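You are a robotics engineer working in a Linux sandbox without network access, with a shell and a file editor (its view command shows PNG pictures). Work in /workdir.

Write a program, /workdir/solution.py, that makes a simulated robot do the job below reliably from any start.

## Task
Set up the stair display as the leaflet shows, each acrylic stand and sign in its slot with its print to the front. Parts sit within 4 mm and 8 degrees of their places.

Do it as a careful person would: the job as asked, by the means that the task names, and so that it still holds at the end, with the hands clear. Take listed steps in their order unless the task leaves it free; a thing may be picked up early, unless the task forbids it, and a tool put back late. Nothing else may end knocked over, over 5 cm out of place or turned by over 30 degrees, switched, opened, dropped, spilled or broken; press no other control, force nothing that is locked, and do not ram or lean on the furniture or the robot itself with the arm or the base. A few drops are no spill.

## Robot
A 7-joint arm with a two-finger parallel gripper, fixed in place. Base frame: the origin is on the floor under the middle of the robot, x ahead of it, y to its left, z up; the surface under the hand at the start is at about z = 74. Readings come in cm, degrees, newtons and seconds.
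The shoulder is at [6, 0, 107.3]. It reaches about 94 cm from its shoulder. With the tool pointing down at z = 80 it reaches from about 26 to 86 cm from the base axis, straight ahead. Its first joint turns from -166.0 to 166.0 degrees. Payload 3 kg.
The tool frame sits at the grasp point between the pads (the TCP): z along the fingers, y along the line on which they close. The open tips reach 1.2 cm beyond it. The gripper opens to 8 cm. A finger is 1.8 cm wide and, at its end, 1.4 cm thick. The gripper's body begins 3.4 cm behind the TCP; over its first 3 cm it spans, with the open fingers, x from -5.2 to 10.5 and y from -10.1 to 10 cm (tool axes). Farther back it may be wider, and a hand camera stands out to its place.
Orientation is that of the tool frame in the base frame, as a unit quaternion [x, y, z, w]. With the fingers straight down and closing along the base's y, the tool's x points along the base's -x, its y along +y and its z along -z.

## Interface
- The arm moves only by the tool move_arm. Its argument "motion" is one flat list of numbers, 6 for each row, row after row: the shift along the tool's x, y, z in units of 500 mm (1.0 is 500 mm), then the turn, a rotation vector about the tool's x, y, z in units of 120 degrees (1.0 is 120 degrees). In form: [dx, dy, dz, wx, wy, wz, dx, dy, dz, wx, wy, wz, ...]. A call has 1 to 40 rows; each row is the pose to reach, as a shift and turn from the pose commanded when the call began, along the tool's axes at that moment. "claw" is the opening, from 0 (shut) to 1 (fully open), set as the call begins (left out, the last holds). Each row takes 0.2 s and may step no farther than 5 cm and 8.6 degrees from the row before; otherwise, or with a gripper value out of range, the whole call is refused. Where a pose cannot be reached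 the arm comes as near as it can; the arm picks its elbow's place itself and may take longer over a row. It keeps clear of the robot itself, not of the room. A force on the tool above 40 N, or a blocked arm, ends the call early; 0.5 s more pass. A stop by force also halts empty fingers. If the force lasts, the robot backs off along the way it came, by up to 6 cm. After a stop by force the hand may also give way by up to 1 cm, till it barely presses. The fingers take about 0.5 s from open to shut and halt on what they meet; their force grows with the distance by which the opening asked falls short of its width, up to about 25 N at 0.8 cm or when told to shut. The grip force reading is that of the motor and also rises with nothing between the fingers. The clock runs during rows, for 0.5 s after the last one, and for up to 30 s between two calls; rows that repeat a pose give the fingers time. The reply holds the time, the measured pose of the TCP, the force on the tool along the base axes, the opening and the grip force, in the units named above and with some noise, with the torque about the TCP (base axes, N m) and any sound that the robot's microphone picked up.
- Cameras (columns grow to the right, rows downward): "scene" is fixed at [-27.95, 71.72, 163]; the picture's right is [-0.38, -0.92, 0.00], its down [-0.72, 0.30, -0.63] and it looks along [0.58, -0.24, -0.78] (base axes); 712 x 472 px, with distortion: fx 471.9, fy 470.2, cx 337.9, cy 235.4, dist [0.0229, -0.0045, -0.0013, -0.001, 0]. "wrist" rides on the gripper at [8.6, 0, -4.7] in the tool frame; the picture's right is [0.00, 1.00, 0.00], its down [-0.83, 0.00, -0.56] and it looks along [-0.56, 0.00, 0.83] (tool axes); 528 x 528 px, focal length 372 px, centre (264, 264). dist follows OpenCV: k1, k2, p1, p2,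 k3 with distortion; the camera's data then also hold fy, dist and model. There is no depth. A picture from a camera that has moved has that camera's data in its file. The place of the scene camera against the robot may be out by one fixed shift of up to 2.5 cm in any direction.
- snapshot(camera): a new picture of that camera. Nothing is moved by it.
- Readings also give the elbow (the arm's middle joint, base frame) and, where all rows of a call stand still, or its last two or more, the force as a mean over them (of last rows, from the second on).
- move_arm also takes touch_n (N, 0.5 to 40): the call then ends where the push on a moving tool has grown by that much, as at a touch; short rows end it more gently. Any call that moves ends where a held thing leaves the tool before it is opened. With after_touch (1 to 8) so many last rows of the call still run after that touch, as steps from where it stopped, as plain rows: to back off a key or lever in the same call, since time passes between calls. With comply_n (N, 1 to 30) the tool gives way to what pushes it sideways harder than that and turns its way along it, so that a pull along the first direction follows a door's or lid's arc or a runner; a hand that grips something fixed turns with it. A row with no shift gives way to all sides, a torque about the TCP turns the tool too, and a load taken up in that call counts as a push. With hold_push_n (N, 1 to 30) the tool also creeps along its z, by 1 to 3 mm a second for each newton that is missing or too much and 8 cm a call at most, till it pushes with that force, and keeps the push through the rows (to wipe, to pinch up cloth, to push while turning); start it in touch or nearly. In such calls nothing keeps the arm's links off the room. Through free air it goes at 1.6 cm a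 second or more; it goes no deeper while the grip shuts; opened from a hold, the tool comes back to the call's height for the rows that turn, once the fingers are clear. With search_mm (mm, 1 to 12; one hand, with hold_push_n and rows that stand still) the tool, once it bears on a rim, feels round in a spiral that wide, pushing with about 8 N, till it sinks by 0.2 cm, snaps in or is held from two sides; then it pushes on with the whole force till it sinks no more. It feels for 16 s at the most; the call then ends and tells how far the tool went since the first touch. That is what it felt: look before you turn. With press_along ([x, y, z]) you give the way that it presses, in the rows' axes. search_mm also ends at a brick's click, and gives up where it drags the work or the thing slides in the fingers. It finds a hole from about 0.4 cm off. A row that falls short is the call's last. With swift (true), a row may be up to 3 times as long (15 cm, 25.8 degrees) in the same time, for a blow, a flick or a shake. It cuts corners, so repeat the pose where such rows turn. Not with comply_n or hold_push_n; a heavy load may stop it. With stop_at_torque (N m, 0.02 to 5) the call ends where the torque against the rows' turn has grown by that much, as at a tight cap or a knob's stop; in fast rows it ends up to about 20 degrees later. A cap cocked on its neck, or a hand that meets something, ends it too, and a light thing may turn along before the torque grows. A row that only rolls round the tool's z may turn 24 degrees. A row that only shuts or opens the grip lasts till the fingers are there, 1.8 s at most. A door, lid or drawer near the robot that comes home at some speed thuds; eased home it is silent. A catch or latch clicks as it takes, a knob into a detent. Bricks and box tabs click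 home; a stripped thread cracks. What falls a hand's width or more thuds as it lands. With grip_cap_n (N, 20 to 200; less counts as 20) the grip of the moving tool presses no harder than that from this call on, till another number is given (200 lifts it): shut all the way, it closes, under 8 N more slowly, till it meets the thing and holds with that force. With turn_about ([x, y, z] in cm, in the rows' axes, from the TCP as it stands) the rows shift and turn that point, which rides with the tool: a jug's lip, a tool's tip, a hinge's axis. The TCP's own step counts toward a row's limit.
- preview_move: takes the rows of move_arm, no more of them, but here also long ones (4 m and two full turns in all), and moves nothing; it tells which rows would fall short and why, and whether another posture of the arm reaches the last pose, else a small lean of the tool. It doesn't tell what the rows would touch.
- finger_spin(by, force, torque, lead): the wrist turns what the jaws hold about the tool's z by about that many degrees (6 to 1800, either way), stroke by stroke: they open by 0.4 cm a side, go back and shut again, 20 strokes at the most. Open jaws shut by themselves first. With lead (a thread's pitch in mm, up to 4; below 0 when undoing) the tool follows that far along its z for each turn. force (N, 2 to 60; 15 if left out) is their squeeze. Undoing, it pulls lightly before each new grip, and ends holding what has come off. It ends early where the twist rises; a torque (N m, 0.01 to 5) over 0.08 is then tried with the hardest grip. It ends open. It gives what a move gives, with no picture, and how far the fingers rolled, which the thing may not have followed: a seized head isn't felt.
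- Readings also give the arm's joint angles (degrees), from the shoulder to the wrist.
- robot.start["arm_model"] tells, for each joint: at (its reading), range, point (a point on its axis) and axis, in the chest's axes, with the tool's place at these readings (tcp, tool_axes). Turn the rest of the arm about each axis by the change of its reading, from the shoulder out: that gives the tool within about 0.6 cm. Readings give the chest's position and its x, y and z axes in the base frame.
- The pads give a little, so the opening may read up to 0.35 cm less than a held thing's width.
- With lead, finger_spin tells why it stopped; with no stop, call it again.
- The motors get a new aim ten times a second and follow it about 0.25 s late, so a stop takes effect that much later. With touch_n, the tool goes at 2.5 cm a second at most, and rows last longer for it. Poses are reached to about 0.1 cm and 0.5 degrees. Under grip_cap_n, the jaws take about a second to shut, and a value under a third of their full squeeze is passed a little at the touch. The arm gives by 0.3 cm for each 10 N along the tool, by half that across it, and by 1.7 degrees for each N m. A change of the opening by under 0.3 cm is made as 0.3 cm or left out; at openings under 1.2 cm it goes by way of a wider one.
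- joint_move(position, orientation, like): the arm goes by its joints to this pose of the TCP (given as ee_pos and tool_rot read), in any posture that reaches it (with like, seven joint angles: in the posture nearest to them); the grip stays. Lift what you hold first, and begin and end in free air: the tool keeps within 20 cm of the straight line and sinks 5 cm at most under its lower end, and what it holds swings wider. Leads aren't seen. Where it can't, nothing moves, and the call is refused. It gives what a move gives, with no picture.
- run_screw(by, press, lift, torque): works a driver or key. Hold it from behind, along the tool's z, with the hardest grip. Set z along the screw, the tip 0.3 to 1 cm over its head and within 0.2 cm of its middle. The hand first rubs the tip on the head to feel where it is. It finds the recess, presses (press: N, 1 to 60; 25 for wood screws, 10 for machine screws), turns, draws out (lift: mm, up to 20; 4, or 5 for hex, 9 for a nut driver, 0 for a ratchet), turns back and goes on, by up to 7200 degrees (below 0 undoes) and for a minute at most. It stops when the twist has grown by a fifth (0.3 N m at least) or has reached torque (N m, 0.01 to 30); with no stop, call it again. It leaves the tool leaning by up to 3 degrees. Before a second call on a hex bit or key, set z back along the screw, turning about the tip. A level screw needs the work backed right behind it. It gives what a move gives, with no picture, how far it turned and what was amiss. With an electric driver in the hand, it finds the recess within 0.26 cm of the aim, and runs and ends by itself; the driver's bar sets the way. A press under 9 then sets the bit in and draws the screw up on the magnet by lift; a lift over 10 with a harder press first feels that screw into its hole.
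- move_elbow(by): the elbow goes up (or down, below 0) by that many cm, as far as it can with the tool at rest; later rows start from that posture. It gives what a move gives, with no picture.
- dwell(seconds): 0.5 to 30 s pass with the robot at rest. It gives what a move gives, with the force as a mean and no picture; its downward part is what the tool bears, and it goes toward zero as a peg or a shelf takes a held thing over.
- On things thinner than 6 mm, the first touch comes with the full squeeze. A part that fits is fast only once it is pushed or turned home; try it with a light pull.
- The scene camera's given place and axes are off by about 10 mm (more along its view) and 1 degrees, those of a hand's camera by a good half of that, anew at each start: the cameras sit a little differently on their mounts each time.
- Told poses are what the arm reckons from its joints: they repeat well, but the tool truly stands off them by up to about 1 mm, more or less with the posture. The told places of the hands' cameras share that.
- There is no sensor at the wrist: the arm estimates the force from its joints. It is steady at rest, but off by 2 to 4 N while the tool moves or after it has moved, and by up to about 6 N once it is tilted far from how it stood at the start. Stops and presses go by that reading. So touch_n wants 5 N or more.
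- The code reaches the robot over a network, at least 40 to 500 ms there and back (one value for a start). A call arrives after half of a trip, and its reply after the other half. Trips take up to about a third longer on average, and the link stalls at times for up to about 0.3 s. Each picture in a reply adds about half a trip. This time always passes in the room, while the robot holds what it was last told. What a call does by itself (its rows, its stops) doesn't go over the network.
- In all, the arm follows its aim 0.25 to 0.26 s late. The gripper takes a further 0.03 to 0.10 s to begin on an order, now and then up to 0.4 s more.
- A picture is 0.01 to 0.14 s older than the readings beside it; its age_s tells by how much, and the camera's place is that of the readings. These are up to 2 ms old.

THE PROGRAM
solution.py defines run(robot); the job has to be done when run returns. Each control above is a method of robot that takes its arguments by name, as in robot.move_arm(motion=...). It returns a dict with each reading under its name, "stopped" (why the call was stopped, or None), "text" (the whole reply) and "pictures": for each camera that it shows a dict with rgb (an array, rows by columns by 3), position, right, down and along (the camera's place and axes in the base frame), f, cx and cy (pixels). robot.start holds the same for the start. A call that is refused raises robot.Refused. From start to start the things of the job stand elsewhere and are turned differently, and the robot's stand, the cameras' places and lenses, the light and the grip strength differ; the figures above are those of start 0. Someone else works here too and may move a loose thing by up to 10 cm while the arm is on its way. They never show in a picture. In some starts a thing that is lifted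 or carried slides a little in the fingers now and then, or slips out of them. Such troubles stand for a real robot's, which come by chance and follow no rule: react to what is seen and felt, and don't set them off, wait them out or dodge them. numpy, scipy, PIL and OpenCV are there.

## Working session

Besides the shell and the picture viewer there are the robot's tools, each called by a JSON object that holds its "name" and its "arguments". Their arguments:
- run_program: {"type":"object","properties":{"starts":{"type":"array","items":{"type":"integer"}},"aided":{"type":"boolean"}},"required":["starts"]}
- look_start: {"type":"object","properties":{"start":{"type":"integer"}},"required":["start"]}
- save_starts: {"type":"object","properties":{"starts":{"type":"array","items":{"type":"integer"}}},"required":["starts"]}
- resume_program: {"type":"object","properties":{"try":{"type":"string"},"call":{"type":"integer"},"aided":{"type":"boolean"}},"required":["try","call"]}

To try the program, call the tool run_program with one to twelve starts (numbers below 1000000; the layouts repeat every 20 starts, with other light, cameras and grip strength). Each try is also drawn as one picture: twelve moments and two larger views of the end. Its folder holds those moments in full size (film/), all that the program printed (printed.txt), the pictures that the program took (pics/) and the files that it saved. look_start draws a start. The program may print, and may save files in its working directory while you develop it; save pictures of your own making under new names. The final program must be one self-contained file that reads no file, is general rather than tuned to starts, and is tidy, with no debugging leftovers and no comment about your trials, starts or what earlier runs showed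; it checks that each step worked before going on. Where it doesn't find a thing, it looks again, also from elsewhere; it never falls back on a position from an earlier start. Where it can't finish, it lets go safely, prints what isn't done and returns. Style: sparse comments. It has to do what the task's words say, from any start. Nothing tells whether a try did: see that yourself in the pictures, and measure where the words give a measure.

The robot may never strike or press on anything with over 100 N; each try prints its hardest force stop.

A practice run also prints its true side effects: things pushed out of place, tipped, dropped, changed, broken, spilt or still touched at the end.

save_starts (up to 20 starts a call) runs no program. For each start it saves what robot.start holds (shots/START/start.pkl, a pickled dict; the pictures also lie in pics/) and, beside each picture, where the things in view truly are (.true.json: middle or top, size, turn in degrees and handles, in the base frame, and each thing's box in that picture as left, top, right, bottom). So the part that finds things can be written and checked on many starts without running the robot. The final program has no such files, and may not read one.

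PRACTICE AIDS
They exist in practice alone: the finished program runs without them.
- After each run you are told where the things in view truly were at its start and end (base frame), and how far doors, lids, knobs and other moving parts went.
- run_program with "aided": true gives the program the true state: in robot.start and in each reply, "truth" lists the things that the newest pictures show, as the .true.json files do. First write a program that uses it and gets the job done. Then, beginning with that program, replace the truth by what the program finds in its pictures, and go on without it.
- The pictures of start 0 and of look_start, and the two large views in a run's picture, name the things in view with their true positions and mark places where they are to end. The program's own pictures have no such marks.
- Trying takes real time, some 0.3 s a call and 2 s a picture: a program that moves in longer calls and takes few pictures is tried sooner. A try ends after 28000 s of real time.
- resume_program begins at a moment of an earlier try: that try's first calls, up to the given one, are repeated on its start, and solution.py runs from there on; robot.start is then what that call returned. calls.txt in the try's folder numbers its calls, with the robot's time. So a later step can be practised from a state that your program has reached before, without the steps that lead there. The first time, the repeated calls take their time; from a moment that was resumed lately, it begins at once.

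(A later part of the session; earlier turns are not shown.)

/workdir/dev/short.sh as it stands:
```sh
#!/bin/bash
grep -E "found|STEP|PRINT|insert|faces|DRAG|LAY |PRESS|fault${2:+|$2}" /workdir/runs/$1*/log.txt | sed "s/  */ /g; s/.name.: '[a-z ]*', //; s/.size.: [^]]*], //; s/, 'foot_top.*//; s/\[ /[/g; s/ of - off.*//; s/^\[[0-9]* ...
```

```bash
cd /workdir && dev/short.sh 046_start850 | head -40; dev/build.sh final; cat dev/build.sh; cat dev/src/20_vision.py
```

```text
p0] STEP shelf c3.4 w4.5 tcp[3. -0.2 0.2] tilt18/0 -> None False rel0.0/0 up0 rough
p2] LAY [59.1 -40.9 75.57] [-15.2 6.3 -44.7]
p4] LAY done
p4] STEP shelf c0.1 w4.4 tcp[0.1 0. 0.5] tilt12/12 -> (step, 0) True rel0.0/0 up0 
p8] insert True left 0.11
p10] STEP shelf c0.1 w4.4 tcp[0.1 0. 0.5] tilt12/12 -> (step, 1) True rel0.0/0 up0 
p14] insert True left 0.06
p16] STEP shelf c0.5 w4.4 tcp[0.1 0. 0.5] tilt12/12 -> (step, 2) True rel0.0/0 up0 
p18] PRINT shelf: the shelf slipped out of the fingers
p23] faces shelf 2 [9.0, 9.0]
p23] found shelf [62. 48.95 74.5 ] [0. 0. 92.9] None []
p25] STEP shelf c0.5 w4.4 tcp[0.1 0. 0.5] tilt12/12 -> (step, 2) True rel0.0/0 up0 
p28] insert True left 0.02
p32] PRINT The display is set up.
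2129 solution.py
#!/bin/bash
cd /workdir
if [ "$1" = final ]; then cat dev/src/*.py > solution.py; else cat dev/src/*.py dev/debug.py $2 > solution.py; fi
python3 -c "import ast;ast.parse(open('solution.py').read())" && wc -l solution.py


# ---------------------------------------------------------------- vision

# Colours as log(red / green), log(blue / green), their spread, and the least brightness.
PAINTS = {
    "wood": (.20, -.29, .09, 45), "table": (-.19, .17, .12, 25), "teal": (-.23, -.08, .08, 60),
    "pink": (.16, .01, .08, 65), "white": (.01, -.06, .09, 85), "navy": (-.05, .50, .20, 10),
    "black": (.0, -.05, .20, 5), "bear": (.40, -.43, .08, 35), "star": (1.25, -.19, .3, 50),
    "cat": (.56, -1.08, .22, 60), "fish": (.33, .44, .14, 45), "frog": (-.43, -.58, .16, 40),
    "cloud": (-.45, .30, .09, 50), "bird": (.20, -1.17, .22, 60), "rabbit": (.50, .08, .12, 60),
    "price": (.05, -.08, .12, 60), "glaring teal": (-.11, -.08, .06, 225), "dull navy": (.11, .14, .08, 20),
}

OUTLINE, CREASE, RIM = range(3)
Fit = namedtuple("Fit", "move quality count first matches")


class View:
    """One picture with the camera's pose and the hand as it stood."""

    def __init__(self, picture, mount=np.eye(4), balance=np.ones(3)):
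        self.told = pose(picture["position"], np.array([picture[k] for k in ("right", "down", "along")]).T)
        self.told[:3, :3] = Rotation.from_matrix(self.told[:3, :3]).as_matrix()
        self.camera = self.told @ mount
        self.rgb = picture["rgb"].astype(np.float32) * np.float32(balance)
        self.f, self.centre = picture["f"], np.array([picture["cx"], picture["cy"]]) - .5
        self.tool, self.hand = None, []

    @property
    def eye(self):
        return self.camera[:3, 3]

    def local(self, points):
        return (points - self.eye) @ self.camera[:3, :3]

    def project(self, points):
        c = self.local(points)
        return self.f * c[..., :2] / np.maximum(c[..., 2:], .1) + self.centre

    def rays(self, pixels):
        return np.c_[(pixels - self.centre) / self.f, np.ones(len(pixels))] @ self.camera[:3, :3].T

    def within(self, pixels, margin=0):
        return ((pixels >= margin) & (pixels <= np.array(self.rgb.shape[1::-1]) - 1 - margin)).all(-1)

    def colours(self, pixels):
        pixels = np.float32(pixels)
        return cv2.remap(self.rgb, pixels[..., 0], pixels[..., 1], cv2.INTER_LINEAR, borderMode=cv2.BORDER_REPLICATE)

    def depth(self, body, rays):
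        """How far along the view each ray meets a body."""
        way = body.middle - self.eye
        near = np.linalg.norm(np.cross(unit(rays), way), axis=1) < body.shape.radius
        found = np.full(len(rays), np.inf)
        if near.any():
            found[near] = body.shape.entry(apply(inv(body.T), self.eye), rays[near] @ body.T[:3, :3])
        return found


def likeness(rgb, paints):
    """From 0 to 1, how well colours match any of the paints."""
    log = np.log(rgb + 6)
    u, v, light = log[..., 0] - log[..., 1], log[..., 2] - log[..., 1], rgb.max(-1)
    return np.max([np.clip(3 * light / least - 2, 0, 1) / (1 + (((u - a) ** 2 + (v - b) ** 2) / (1.5 * s) ** 2) ** 2)
                   for a, b, s, least in (PAINTS[p] for p in paints)], axis=0)


def gain_for(colours, paint):
    """The white balance that makes these colours look like a paint."""
    log = np.log(np.median(colours, axis=0) + 6)
    return np.float32(np.exp(np.array([PAINTS[paint][0], 0, PAINTS[paint][1]]) - log + log[1]))


def table_colours(views):
    """The bluest pixels of some pictures."""
    colours = np.vstack([v.rgb[::4, ::4].reshape(-1, 3) for v in views])
    blue = (colours[:, 2] + 6) / (colours[:, 0] + 6)
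    return colours[blue >= np.percentile(blue, 90)]


def model_edges(body, eye):
    """The edges of a body that stand out for an eye: their points, directions, outer sides and kinds."""
    eye = apply(inv(body.T), eye)
    edges, rims = body.shape.edges, body.shape.rims
    facing = ((eye - edges[:, :1]) * edges[:, 2:]).sum(2) > 0
    outline = (facing[:, 0] != facing[:, 1]) & (apply(body.T, edges[:, 0])[:, 2] > TABLE + .25)
    up = edges[:, 2:] @ body.T[2, :3]
    crease = facing.all(1) & (up.max(1) > .8) & ((edges[:, 2] * edges[:, 3]).sum(1) < .3) & (body.shape is not TIPS)
    if abs(body.T[2, 2]) > .9 and body.shape is not TIPS:
        # Of what lies flat, the upper edges are sharper than the lower ones.
        outline &= up.min(1) > -.5
    rims = rims[unit(eye - rims[:, 0])[:, 2] > .35]
    outward = np.vstack([edges[outline, 2] + edges[outline, 3],
                         ((edges[:, 2] - edges[:, 3]) * np.sign(up[:, 1:] - up[:, :1]))[crease], rims[:, 3]])
    kinds = np.repeat([OUTLINE, CREASE, RIM], [outline.sum(), crease.sum(), len(rims)])
    edges = np.concatenate([edges[outline], edges[crease], rims])
    return apply(body.T, edges[:, 0]), edges[:, 1] @ body.T[:3, :3].T, outward @ body.T[:3, :3].T, kinds


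def visible_edges(view, body, others):
    """Points on a body's edges that a view shows, with their outward normals in the picture and their kinds."""
    points, along, outward, kinds = model_edges(body, view.eye)
    pixels, depth = view.project(points), view.local(points)[:, 2]
    way = view.project(points + .01 * along) - pixels
    normals = unit(way[:, ::-1] * (1, -1))
    normals *= np.sign(((view.project(points + .01 * outward) - pixels) * normals).sum(1, keepdims=True))
    keep = view.within(pixels, 5) & (depth > 3) & (np.linalg.norm(way, axis=1) * depth > .003 * view.f)
    points, pixels, normals, depth, kinds = (a[keep] for a in (points, pixels, normals, depth, kinds))
    outer, inner = view.rays(pixels + 3 * normals), view.rays(pixels - 3 * normals)
    keep = view.depth(body, outer) > np.where(kinds == OUTLINE, 1e3, depth - 1.5)
    for other in (*others, *view.hand):
        out, in_ = view.depth(other, np.vstack([outer, inner])).reshape(2, -1)
        keep &= np.minimum(out, in_ + .3) > depth - .05
        if other.paints[0] == body.paints[0]:
            keep &= (kinds != OUTLINE) | np.isinf(out)
    return points[keep], normals[keep], kinds[keep]


def edge_scores(view, paints, points, normals, kinds, reach):
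    """Along each normal, in half pixels: how much each place looks like the body's edge, and its exact offset."""
    offsets = np.arange(-reach - 3, reach + 3.1, .5)
    pixels = view.project(points)[:, None] + offsets[:, None] * normals[:, None]
    across = normals[:, None, ::-1] * (1, -1)
    rgb = sum(view.colours(pixels + k * across) for k in (-1, 0, 1)) / 3
    change = np.linalg.norm(gaussian_filter1d(rgb, 1.2, axis=1, order=1), axis=2)
    like, light = likeness(rgb, paints), rgb.sum(2)
    before, here, after = change[:, 5:-7], change[:, 6:-6], change[:, 7:-5]
    inside, outside = np.maximum(like[:, 2:-10], like[:, :-12]), np.minimum(like[:, 10:-2], like[:, 12:])
    darker = np.clip(6 * (1 - light[:, 9:-3] / (light[:, 3:-9] + 1)), 0, 1)
    faint = 1.2 + light[:, 6:-6] / 200
    score = (here > before) * (here >= after) * here ** 2 / (here ** 2 + faint ** 2) * (.15 + .85 * inside)
    score *= np.choose(kinds[:, None], [1 - .65 * outside, .6 + .4 * darker, darker]) * view.within(pixels[:, 6:-6], 1)
    exact = offsets[6:-6] + .25 * (after - before) / np.maximum(2 * here - before - after, 1e-6)
    return score, exact


def rates(view, points, normals, frame):
    """Pixels that each edge moves along its normal for small shifts and turns in a frame."""
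    c = view.local(points)
    pull = (np.c_[normals, -(normals * c[:, :2]).sum(1) / c[:, 2]] * view.f / c[:, 2:]) @ view.camera[:3, :3].T
    return np.c_[pull @ frame[:3, :3], np.cross(points - frame[:3, 3], pull) @ frame[:3, :3]]


def best_step(score, J, sigma, now):
    """Random search for the step that lays most edges on edges of the picture."""
    random = np.random.default_rng(0)
    pick = random.permutation(len(J))[:300]
    score, J, rows = score[pick], J[pick], np.arange(len(pick))
    best, width = np.zeros((1, 6)), 1.0
    spread = 2 * np.sqrt(((J * sigma) ** 2).sum(1).mean())
    for count in (1500, 600, 500, 400):
        blur = max(1.5, spread * width / 5)
        table = gaussian_filter1d(maximum_filter1d(score, 2 * int(blur) + 1, axis=1), blur / 1.5, axis=1)
        table = np.pad(table, ((0, 0), (1, 1)))
        steps = best[random.integers(len(best), size=count)] + random.normal(size=(count, 6)) * sigma * width
        steps = np.vstack([best, steps])
        index = np.clip((2 * steps @ J.T + table.shape[1] / 2).astype(int), 0, table.shape[1] - 1)
        value = table[rows, index].mean(1) - .004 * (((steps + now) / sigma) ** 2).sum(1)
        best, width = steps[np.argsort(-value)[:8]], width * .4
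    return best[0]


def fit(bodies, views, others, frame, sigma):
    """The rigid move, likely within sigma (cm, degrees, in a frame), that lays bodies on their pictures."""
    sigma = np.maximum(np.r_[sigma[:3], np.radians(sigma[3:])], 1e-4)
    now, move = np.zeros(6), np.eye(4)
    for stage in ("search", "search", "settle", "settle"):
        moved = [b.at(move @ b.T) for b in bodies]
        centre = move @ frame
        found = [(v, b, *visible_edges(v, b, [*others, *(m for m in moved if m is not b)]))
                 for v in views for b in moved]
        found = [f for f in found if len(f[2])]
        if sum(len(f[2]) for f in found) < 6:
            return Fit(np.eye(4), 0.0, 0, 0.0, [])
        J = np.vstack([rates(v, p, n, centre) for v, _, p, n, _ in found])
        width = sigma * (.4 if now.any() else 1)
        reach = int(np.clip(2.5 * np.sqrt(((J * width) ** 2).sum(1).max()), 4, 60)) if stage == "search" else 4
        score, exact = map(np.vstack, zip(*[edge_scores(v, b.paints, p, n, r, reach) for v, b, p, n, r in found]))
        # Edges of a rare direction count for more, those of the rounded stands for less.
        share = np.concatenate([(n @ n.T > .9).sum(1) ** -.5 * (.2 if b.name in STANDS else 1) for _, b, _, n, _ in found])
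        share /= share.mean()
        step = best_step(score * share[:, None], J, width, now * width / sigma) if stage == "search" else np.zeros(6)
        # Each picture may also be shifted a little, and its blur may make things look fatter.
        J = np.c_[J, np.vstack([np.kron([v is u for u in views], np.c_[n, np.ones(len(n))]) for v, _, _, n, _ in found])]
        prior = np.r_[sigma, (.8, .8, .4) * len(views)] ** -2
        rows, step, before = np.arange(len(J)), np.pad(step, (0, 3 * len(views))), np.pad(now, (0, 3 * len(views)))
        for tolerance in (1.5, 1.0, .7):
            fitness = score / (1 + ((exact - (J @ step)[:, None]) / tolerance) ** 2) ** 2
            column = fitness.argmax(1)
            weight, offset = share * fitness[rows, column], exact[rows, column]
            offset = np.where(weight > 0, offset, 0)
            A = J.T * weight * min(1.5, 150 * len(views) / len(J))
            step = np.linalg.solve(A @ J + np.diag(prior), A @ offset - before * prior)
        now = now + step[:6]
        move = frame @ pose(now[:3], rot(now[3:])) @ inv(frame)
    quality = score[rows, column] * np.exp(-((offset - J @ step) / 1.3) ** 2)
    cuts = np.cumsum([len(f[2]) for f in found])[:-1]
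    matches = [(v, p, n, (v.project(p) * n).sum(1) + o, q, centre)
               for (v, _, p, n, _), o, q in zip(found, np.split(offset, cuts), np.split(quality, cuts))]
    first = np.concatenate([np.full(len(f[2]), f[1] is moved[0]) for f in found])
    return Fit(move, (share * quality).mean(), len(J), quality[first].sum() / max(first.sum(), 20), matches)


def least_move(bodies, views, others, frame, sigmas, margin=.07):
    """The fit within the narrowest of the sigmas, unless a wider one is clearly better."""
    best = fit(bodies, views, others, frame, sigmas[0])
    for sigma in sigmas[1:]:
        if best.quality < .88:
            found = fit(bodies, views, others, frame, sigma)
            best = found if found.quality > best.quality + margin else best
    return best


def calibrate(base, views, mount, doubt, tips_too=False):
    """The camera's true place on its mount and the base's pose, from views of the base and the fingertips."""
    of_base, of_tips = [], []
    for v in views:
        v.camera = v.told @ mount
        found = fit([base], [v], [], base.T, doubt * np.array([.8, .8, .8, 1, 1, 1.5]))
        of_base += found.matches if found.quality > .45 else []
        if tips_too:
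            bare = copy.copy(v)
            bare.hand = []
            tips = Body("tips", TIPS, ("black", "white"), v.tool)
            found = fit([tips], [bare], [], v.tool, np.array([.07, .07, .07, .15, .15, .15]))
            of_tips += [(v, *m[1:]) for m in found.matches if found.quality > .3]
    start = level(base.T, TABLE + 2.2)

    def residuals(x):
        T = start @ pose(x[6:9], rot(x[9] * Z))
        out = [x[:3] / .7, x[3:6] / .012, x[6:] / (5, 5, .08 if len(of_tips) > 3 else 1e-4, 1)]
        for v in views:
            v.camera = v.told @ pose(x[:3], rot(x[3:6]))
        for matches, weight in ((of_base, .2), (of_tips, .3)):
            for v, points, normals, offsets, quality, frame in matches:
                points = apply((T if matches is of_base else v.tool) @ inv(frame), points)
                out.append(((v.project(points) * normals).sum(1) - offsets) * quality * weight)
        return np.concatenate(out)

    x = np.r_[mount[:3, 3], rotvec(mount), np.zeros(4)]
    for scale in (1, .2):
        x = least_squares(residuals, x, loss="soft_l1", f_scale=scale, x_scale="jac").x
    residuals(x)
    return pose(x[:3], rot(x[3:6])), start @ pose(x[6:9], rot(x[9] * Z))


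def face_colours(body, view, others, points):
    """Colours at points of a body, and which of them a view shows."""
    points = apply(body.T, points)
    pixels, depth = view.project(points), view.local(points)[:, 2]
    rays = view.rays(pixels)
    seen = view.within(pixels, 2) & (depth > 2)
    for other in (*others, *view.hand):
        seen &= view.depth(other, rays) > depth - .1
    return view.colours(pixels[None])[0], seen


def print_side(body, views, others):
    """Votes of the views: up to 1 each if the print is where the body's pose has it, down to -1 if not."""
    if body.shape in (PANEL, SHELF):
        return 9.0
    low, high, votes = body.shape.low, body.shape.high, 0.0
    x, y = np.mgrid[.6 * low[0]:.6 * high[0]:.07, .4 if body.shape is PLATE else 1.5:min(.9 * high[1], 4.5):.07]
    for view in views:
        way = view.eye - body.middle
        facing = unit(way) @ body.T[:3, 2]
        if abs(facing) < max(.35, 5 * np.linalg.norm(way) / view.f):
            continue
        points = np.c_[x.ravel(), y.ravel(), np.full(x.size, np.sign(facing) * high[2])]
        colours, seen = face_colours(body, view, others, points)
        seen = cv2.erode(np.uint8(seen).reshape(x.shape), np.ones((7, 7)), borderValue=0) > 0
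        # A bare back mirrors its surroundings, but only a print has small dark or red marks.
        log = cv2.GaussianBlur(np.log(colours + 20).reshape(*x.shape, 3), (0, 0), 1)
        log = np.dstack([log.mean(2), log[..., 1] - log[..., 0]])
        marks = cv2.morphologyEx(log, cv2.MORPH_BLACKHAT, np.ones((9, 1 if body.shape is PLATE else 9))).max(2)
        if body.shape is PLATE:
            # The height of its lettering also tells which way up the plate is.
            written, off = ((marks > .12) & seen).mean(0) > .08, abs(y[0] - 2.65) + 9 * (facing < 0)
            rows = np.select([off < .6, off > 1], [2 * written - 1, -1 * written])
            votes += np.clip(rows[seen.mean(0) > .5].sum() / 6, -1, 1)
        elif seen.mean() > .45:
            votes += np.sign(facing) * np.clip((np.percentile(marks[seen], 97) - .052) / .02, -1, 1)
    return votes


def lookalikes(body):
    """The body in its pose and in those that give much the same outline."""
    turns = [turn(Y, 0), turn(Y, 180)] + [turn(X, 180), turn(Z, 180)] * (body.shape is PLATE)
    return [body.at(body.T @ pose(body.shape.middle) @ R @ pose(-body.shape.middle)) for R in turns]


class Evidence:
    """Where a view shows a lost part's colours that no known thing accounts for."""

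    def __init__(self, view, paints, others):
        self.view = view
        size = view.rgb.shape[0] // 3
        rays = view.rays(np.mgrid[:size, :size].reshape(2, -1).T[:, ::-1] * 3 + 1.0)
        self.depth, alike = np.full(len(rays), 999.0), np.zeros(len(rays), bool)
        for body in (*others, *view.hand):
            depth = view.depth(body, rays)
            pair = {body.paints[0], paints[0]}
            similar = body in view.hand or body.shape is PLATE or len(pair) == 1 or pair == {"pink", "navy"}
            alike = np.where(depth < self.depth, similar, alike)
            self.depth = np.minimum(self.depth, depth)
        self.depth = self.depth.reshape(size, size)
        like = likeness(cv2.resize(view.rgb, (size, size), interpolation=cv2.INTER_AREA), paints)
        self.value = np.where(maximum_filter(alike.reshape(size, size), 3), np.minimum(like - .45, 0), like - .45)

    def at(self, points, value=None):
        c = self.view.local(points)
        pixels = self.view.f * c[..., :2] / np.maximum(c[..., 2:], .1) + self.view.centre
        u, v = np.moveaxis(np.clip(pixels / 3, 0, len(self.depth) - 1).astype(int), -1, 0)
        seen = self.view.within(pixels) & (c[..., 2] < self.depth[v, u] + .6)
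        return (self.value if value is None else value)[v, u] * seen


def seeds(evidence, centre, reach, table):
    """Places in space where the views agree that something unaccounted for is; those over the table count for more."""
    grid = np.mgrid[-reach:reach:.6, -reach:reach:.6, .3:15:.6].reshape(3, -1).T + (*centre[:2], TABLE)
    votes = np.array([e.at(grid, cv2.GaussianBlur(np.maximum(e.value, 0), (0, 0), 3)) for e in evidence])
    votes = np.sqrt(votes).sum(0) - .5 * np.sqrt(votes).max(0)
    votes *= (votes > .25) * np.where(cKDTree(table).query(grid[:, :2], distance_upper_bound=9)[0] > 9, .4, 1)
    found = []
    while len(found) < 3 and votes.any():
        found.append(grid[votes.argmax()])
        votes[np.linalg.norm(grid - found[-1], axis=1) < 5] = 0
    return found


def silhouette_search(shape, evidence, place, levels):
    """Poses near a place in which a shape covers most evidence, by a random search from flat and from leaning poses."""
    random = np.random.default_rng(1)
    points, normals = shape.skin[:, 0] - shape.middle, shape.skin[:, 1]

    def value(p, R):
        world, facing = points @ R.transpose(0, 2, 1) + p[:, None], normals @ R.transpose(0, 2, 1)
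        total = sum((e.at(world) * np.maximum(facing @ unit(e.view.eye - p)[..., None], 0)[..., 0]).mean(1)
                    for e in evidence)
        return total - .1 * np.maximum(TABLE - .1 - world[..., 2].min(1), 0)

    n = 3000
    R = Rotation.random(n, random).as_matrix()
    R[::2] = Rotation.from_euler("yz", np.c_[np.pi * random.integers(2, size=n), 7 * random.random(n)][::2]).as_matrix()
    p = place - np.einsum("nij,nj->ni", R, .6 * points[random.integers(len(points), size=n)])
    p[::2, 2] = levels[abs(p[::2, 2:] + random.normal(size=(n // 2, 1)) - levels).argmin(1)] + np.ptp(shape.corners[:, 2]) / 2
    best = value(p, R)
    for keep, width in [(120, 1), (120, .8), (60, .7), (60, .5), (40, .5), (40, .35), (30, .3), (30, .2), (30, .15), (30, .1)]:
        order = np.argsort(-best)[:keep]
        p, R, best = p[order], R[order], best[order]
        spin = random.normal(size=(keep * 25, 3)) * width * (1.2 / shape.radius + .1)
        step = random.normal(size=(keep * 25, 3)) * width * .8
        spin[::2, :2] = step[::2, 2] = 0
        q, Q = np.repeat(p, 25, 0) + step, Rotation.from_rotvec(spin).as_matrix() @ np.repeat(R, 25, 0)
        tried = value(q, Q).reshape(keep, 25)
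        pick, better = tried.argmax(1) + 25 * np.arange(keep), tried.max(1) > best
        p[better], R[better], best[better] = q[pick][better], Q[pick][better], tried.max(1)[better]
    found = []
    for i in np.argsort(-best):
        T = pose(p[i], R[i])
        if best[i] > max(.03, .6 * best.max()) and all(d > 1 or w > 15 for d, w in (apart(T, F) for F in found)):
            found.append(T)
    return [T @ shift(*-shape.middle) for T in found[:5]]


class Chart:
    """The pictures laid flat on a level plane, two cells to the centimetre."""

    def __init__(self, views, z, low, high):
        self.low, self.z = np.asarray(low, float), z
        grid = np.stack(np.meshgrid(*[np.arange(a, b, .5) for a, b in zip(low, high)], [z], indexing="ij"), -1)[:, :, 0]
        self.layers = []
        for view in views:
            pixels = view.project(grid)
            seen = view.within(pixels, 2) & (view.local(grid)[..., 2] > 5)
            rays = view.rays(pixels[seen])
            seen[seen] = np.all([np.isinf(view.depth(b, rays)) for b in view.hand] + [np.ones(len(rays))], axis=0)
            self.layers.append((view.colours(pixels), seen))
        self.count = sum(seen for _, seen in self.layers)

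    def of(self, *paints):
        total = sum(likeness(rgb, paints) * seen for rgb, seen in self.layers)
        return np.float32(total / np.maximum(self.count, 1))

    def without(self, *paints):
        return np.float32(self.count > 0) - self.of(*paints)

    def free_of(self, bodies):
        free = np.ones(self.count.shape, np.float32)
        for body in bodies:
            outline = cv2.convexHull(np.int32(2 * (body.corners[:, :2] - self.low))[:, ::-1].copy())
            cv2.fillConvexPoly(free, outline, 0)
        return free

    def match(self, tests, count, spacing, turns=180):
        """Best poses for a pattern: each test is a map with boxes, and holes in them, where it should be high."""
        u = np.stack(np.mgrid[-26:26.1:.5, -26:26.1:.5], -1)
        best, angle = np.zeros((2, *self.count.shape))
        for a in range(0, turns, 4):
            v = u @ rot(np.radians(a) * Z)[:2, :2]
            value = 1.0
            for image, *boxes in tests:
                inside = [(abs(v - (x, y)) <= (w / 2, h / 2)).all(-1) for w, h, x, y in boxes]
                kernel = np.float32(inside[0] & ~inside[-1] if len(inside) > 1 else inside[0])
                value = value * cv2.filter2D(image, -1, kernel / kernel.sum(), borderType=cv2.BORDER_CONSTANT)
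            angle[value > best] = a
            best = np.maximum(best, value)
        peaks = np.argwhere((best == maximum_filter(best, int(4 * spacing) + 1)) & (best > .25))
        peaks = sorted(map(tuple, peaks), key=lambda c: -best[c])[:count]
        return [shift(*(self.low + .5 * np.array(c)), self.z) @ turn(Z, angle[c]) for c in peaks]

    def blocks(self, shape, inside, outside, count):
        w, d = (shape.high - shape.low)[:2]
        return self.match([(inside, (w, d, 0, 0)), (outside, (w + 2.6, d + 2.6, 0, 0), (w + .6, d + .6, 0, 0))],
                          count, min(3, d / 3))
```

```bash
cd /workdir && cat dev/src/30_arm.py
```

```text
# ---------------------------------------------------------------- arm

SHOULDER = np.array([6.0, 0.0, 107.3])
DOWN = turn(Y, 180)


def polar(bearing, radius):
    return np.array([SHOULDER[0], SHOULDER[1], TABLE]) + rot(np.radians(bearing) * Z) @ (radius, 0, 0)


def bearing_of(point):
    return np.degrees(np.arctan2(point[1] - SHOULDER[1], point[0] - SHOULDER[0]))


def posture(tools):
    """Elbow-up posture for tool poses: shoulder-wrist distance, joints 6 and 7, wrist and elbow."""
    x, y, z = tools[:, :3, 0], tools[:, :3, 1], tools[:, :3, 2]
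    flange = tools[:, :3, 3] - 20.7 * z - SHOULDER
    forearm = unit(flange * (1, 1, 0))
    side = np.cross(Z, forearm)
    for _ in range(4):
        out = unit(forearm - z * (forearm * z).sum(1, keepdims=True))
        out *= np.where((np.cross(out, z) * side).sum(1, keepdims=True) < -.8, -1, 1)
        wrist = flange - 8.8 * out
        span = np.linalg.norm(wrist, axis=1)
        level = unit(wrist * (1, 1, 0))
        rise = np.arcsin(wrist[:, 2] / span)
        bend = np.arccos(np.clip((span ** 2 + 39.28 ** 2 - 32.66 ** 2) / (2 * 39.28 * span), -1, 1))
        pitch = (rise - bend - .212)[:, None]
        forearm = level * np.cos(pitch) + Z * np.sin(pitch)
    q6 = np.degrees(np.arctan2((forearm * out).sum(1), (forearm * z).sum(1)))
    q7 = (np.degrees(np.arctan2((out * y).sum(1), -(out * x).sum(1))) + 225) % 360 - 225
    return span, q6, q7, wrist + SHOULDER, forearm


def strain(tools):
    """How awkward tool poses are for the arm; inf where they are out of reach."""
    span, q6, q7 = posture(tools)[:3]
    spare = np.minimum(q7 + 209, 119 - q7)
    cost = (np.clip(span - 67, 0, None) / 4) ** 2 + (np.clip(25 - spare, 0, None) / 20) ** 2
    cost += (np.clip(30 - q6, 0, None) / 25) ** 2 + 8 * ((q6 < 3) | (spare < 4))
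    return np.where((span < 71.4) & (span > 27) & (spare > -7) & (q6 > -30) & (q6 < 165), cost, np.inf)


def to_polar(T, q7=None):
    """Bearing, radius, height, lean (two angles) and twist of a tool pose."""
    d = T[:3, 3] - SHOULDER
    bearing = np.arctan2(d[1], d[0])
    R = rot(-bearing * Z) @ T[:3, :3] @ DOWN[:3, :3]
    lean = unit(np.cross(Z, R[:, 2])) * np.arccos(np.clip(R[2, 2], -1, 1))
    R = rot(-lean) @ R
    near = -np.radians(posture(T[None])[2][0] if q7 is None else q7)
    twist = (np.arctan2(R[1, 0], R[0, 0]) - near + np.pi) % (2 * np.pi) - np.pi + near
    return np.array([bearing, np.hypot(d[0], d[1]), T[2, 3], lean[0], lean[1], twist])


def from_polar(c):
    R = rot(c[0] * Z)
    return pose(R @ (c[1], 0, 0) + (SHOULDER[0], SHOULDER[1], c[2]),
                R @ rot((c[3], c[4], 0)) @ rot(c[5] * Z) @ DOWN[:3, :3])


def swing(A, B, q7=None):
    """Closely spaced poses from A to B, round the robot and within the range of its last joint."""
    a, b = to_polar(A, q7), to_polar(B)
    d = abs(b - a)
    n = int(max(d[0] * max(a[1], b[1]) + d[1], d[2], 20 * np.linalg.norm(d[3:]))) + 2
    return [from_polar(a + (b - a) * t) for t in np.linspace(0, 1, n)]


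def paced(path, step, sink, angle=7.0):
    """Rows along a path, at most step (sink when going down) and angle apart, easing in and out."""
    cost = [0.0]
    for A, B in zip(path, path[1:]):
        d, w = apart(A, B)
        cost.append(cost[-1] + max(d / step, (A[2, 3] - B[2, 3]) / sink, w / angle, 1e-6))
    n = int(np.ceil(cost[-1] + 1))
    pace = np.ones(n)
    pace[[0, -1]] = .5
    at = np.interp(np.cumsum(pace) / pace.sum() * cost[-1], cost, range(len(path)))
    return [blend(path[i], path[i + 1], t - i) for t in at for i in [min(int(t), len(path) - 2)]]


class Arm:
    def __init__(self, robot):
        self.robot = robot
        self.read(robot.start)
        self.aim = self.tool.copy()

    def read(self, reply):
        self.tool = pose(reply["ee_pos"], Rotation.from_quat(reply["tool_rot"]).as_matrix())
        self.gap = reply["finger_gap"]
        self.force = np.array(reply["contact_force"], float)
        self.joints = np.array(reply["joint angles"], float)
        self.stopped = reply.get("stopped")

    def rows(self, poses):
        rows, last = [], np.zeros(3)
        for D in inv(self.aim) @ np.array(poses):
            short = np.degrees(rotvec(D))
            last = min((short, short - 360 * unit(short)), key=lambda r: np.linalg.norm(r - last))
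            rows += [*D[:3, 3] / 50, *last / 120]
        return [float(v) for v in rows]

    def run(self, poses, gap=None, **options):
        """Goes through the poses; True if the last one was reached."""
        if gap is not None:
            options["claw"] = float(np.clip(gap / 8, 0, 1))
        for i in range(0, len(poses), 40):
            chunk = poses[i:i + 40]
            self.read(self.robot.move_arm(motion=self.rows(chunk), **options))
            d, w = apart(chunk[-1], self.tool)
            if self.stopped or d > .8 or w > 3:
                self.aim = self.tool.copy()
                return False
            # The commanded pose is never told; the readings scatter round it.
            self.aim = blend(chunk[-1], self.tool, .3 if d < .2 and w < .8 else .9)
        return True

    def reposture(self, T, joints):
        try:
            self.read(self.robot.joint_move(position=T[:3, 3].tolist(), like=[float(q) for q in joints],
                                            orientation=Rotation.from_matrix(T[:3, :3]).as_quat().tolist()))
        except self.robot.Refused:
            return
        self.aim = T.copy() if not self.stopped and max(apart(T, self.tool) * np.array([4, 1])) < 1 else self.tool.copy()

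    def grip(self, gap):
        self.run([self.aim] * 3, gap)
        return self.gap

    def can_follow(self, poses):
        picks = np.unique(np.linspace(0, len(poses) - 1, 30).round().astype(int))
        try:
            reply = self.robot.preview_move(motion=self.rows([poses[i] for i in picks]))
        except self.robot.Refused:
            return True
        return "fall short" not in reply["text"]
```

```bash
cd /workdir && cp -r dev/src dev/src_v26 && dev/build.sh final && grep -nE "open\(|pickle|truth|imwrite|debug|import " solution.py; python3 -m pyflakes solution.py 2>&1 | head -5
```

```text
2129 solution.py
2:import copy
3:import itertools
4:from collections import namedtuple
6:import cv2
7:import numpy as np
8:from scipy.ndimage import gaussian_filter1d, maximum_filter, maximum_filter1d
9:from scipy.optimize import least_squares, linear_sum_assignment
10:from scipy.spatial import ConvexHull, cKDTree
11:from scipy.spatial.transform import Rotation
python3.13: No module named pyflakes
```

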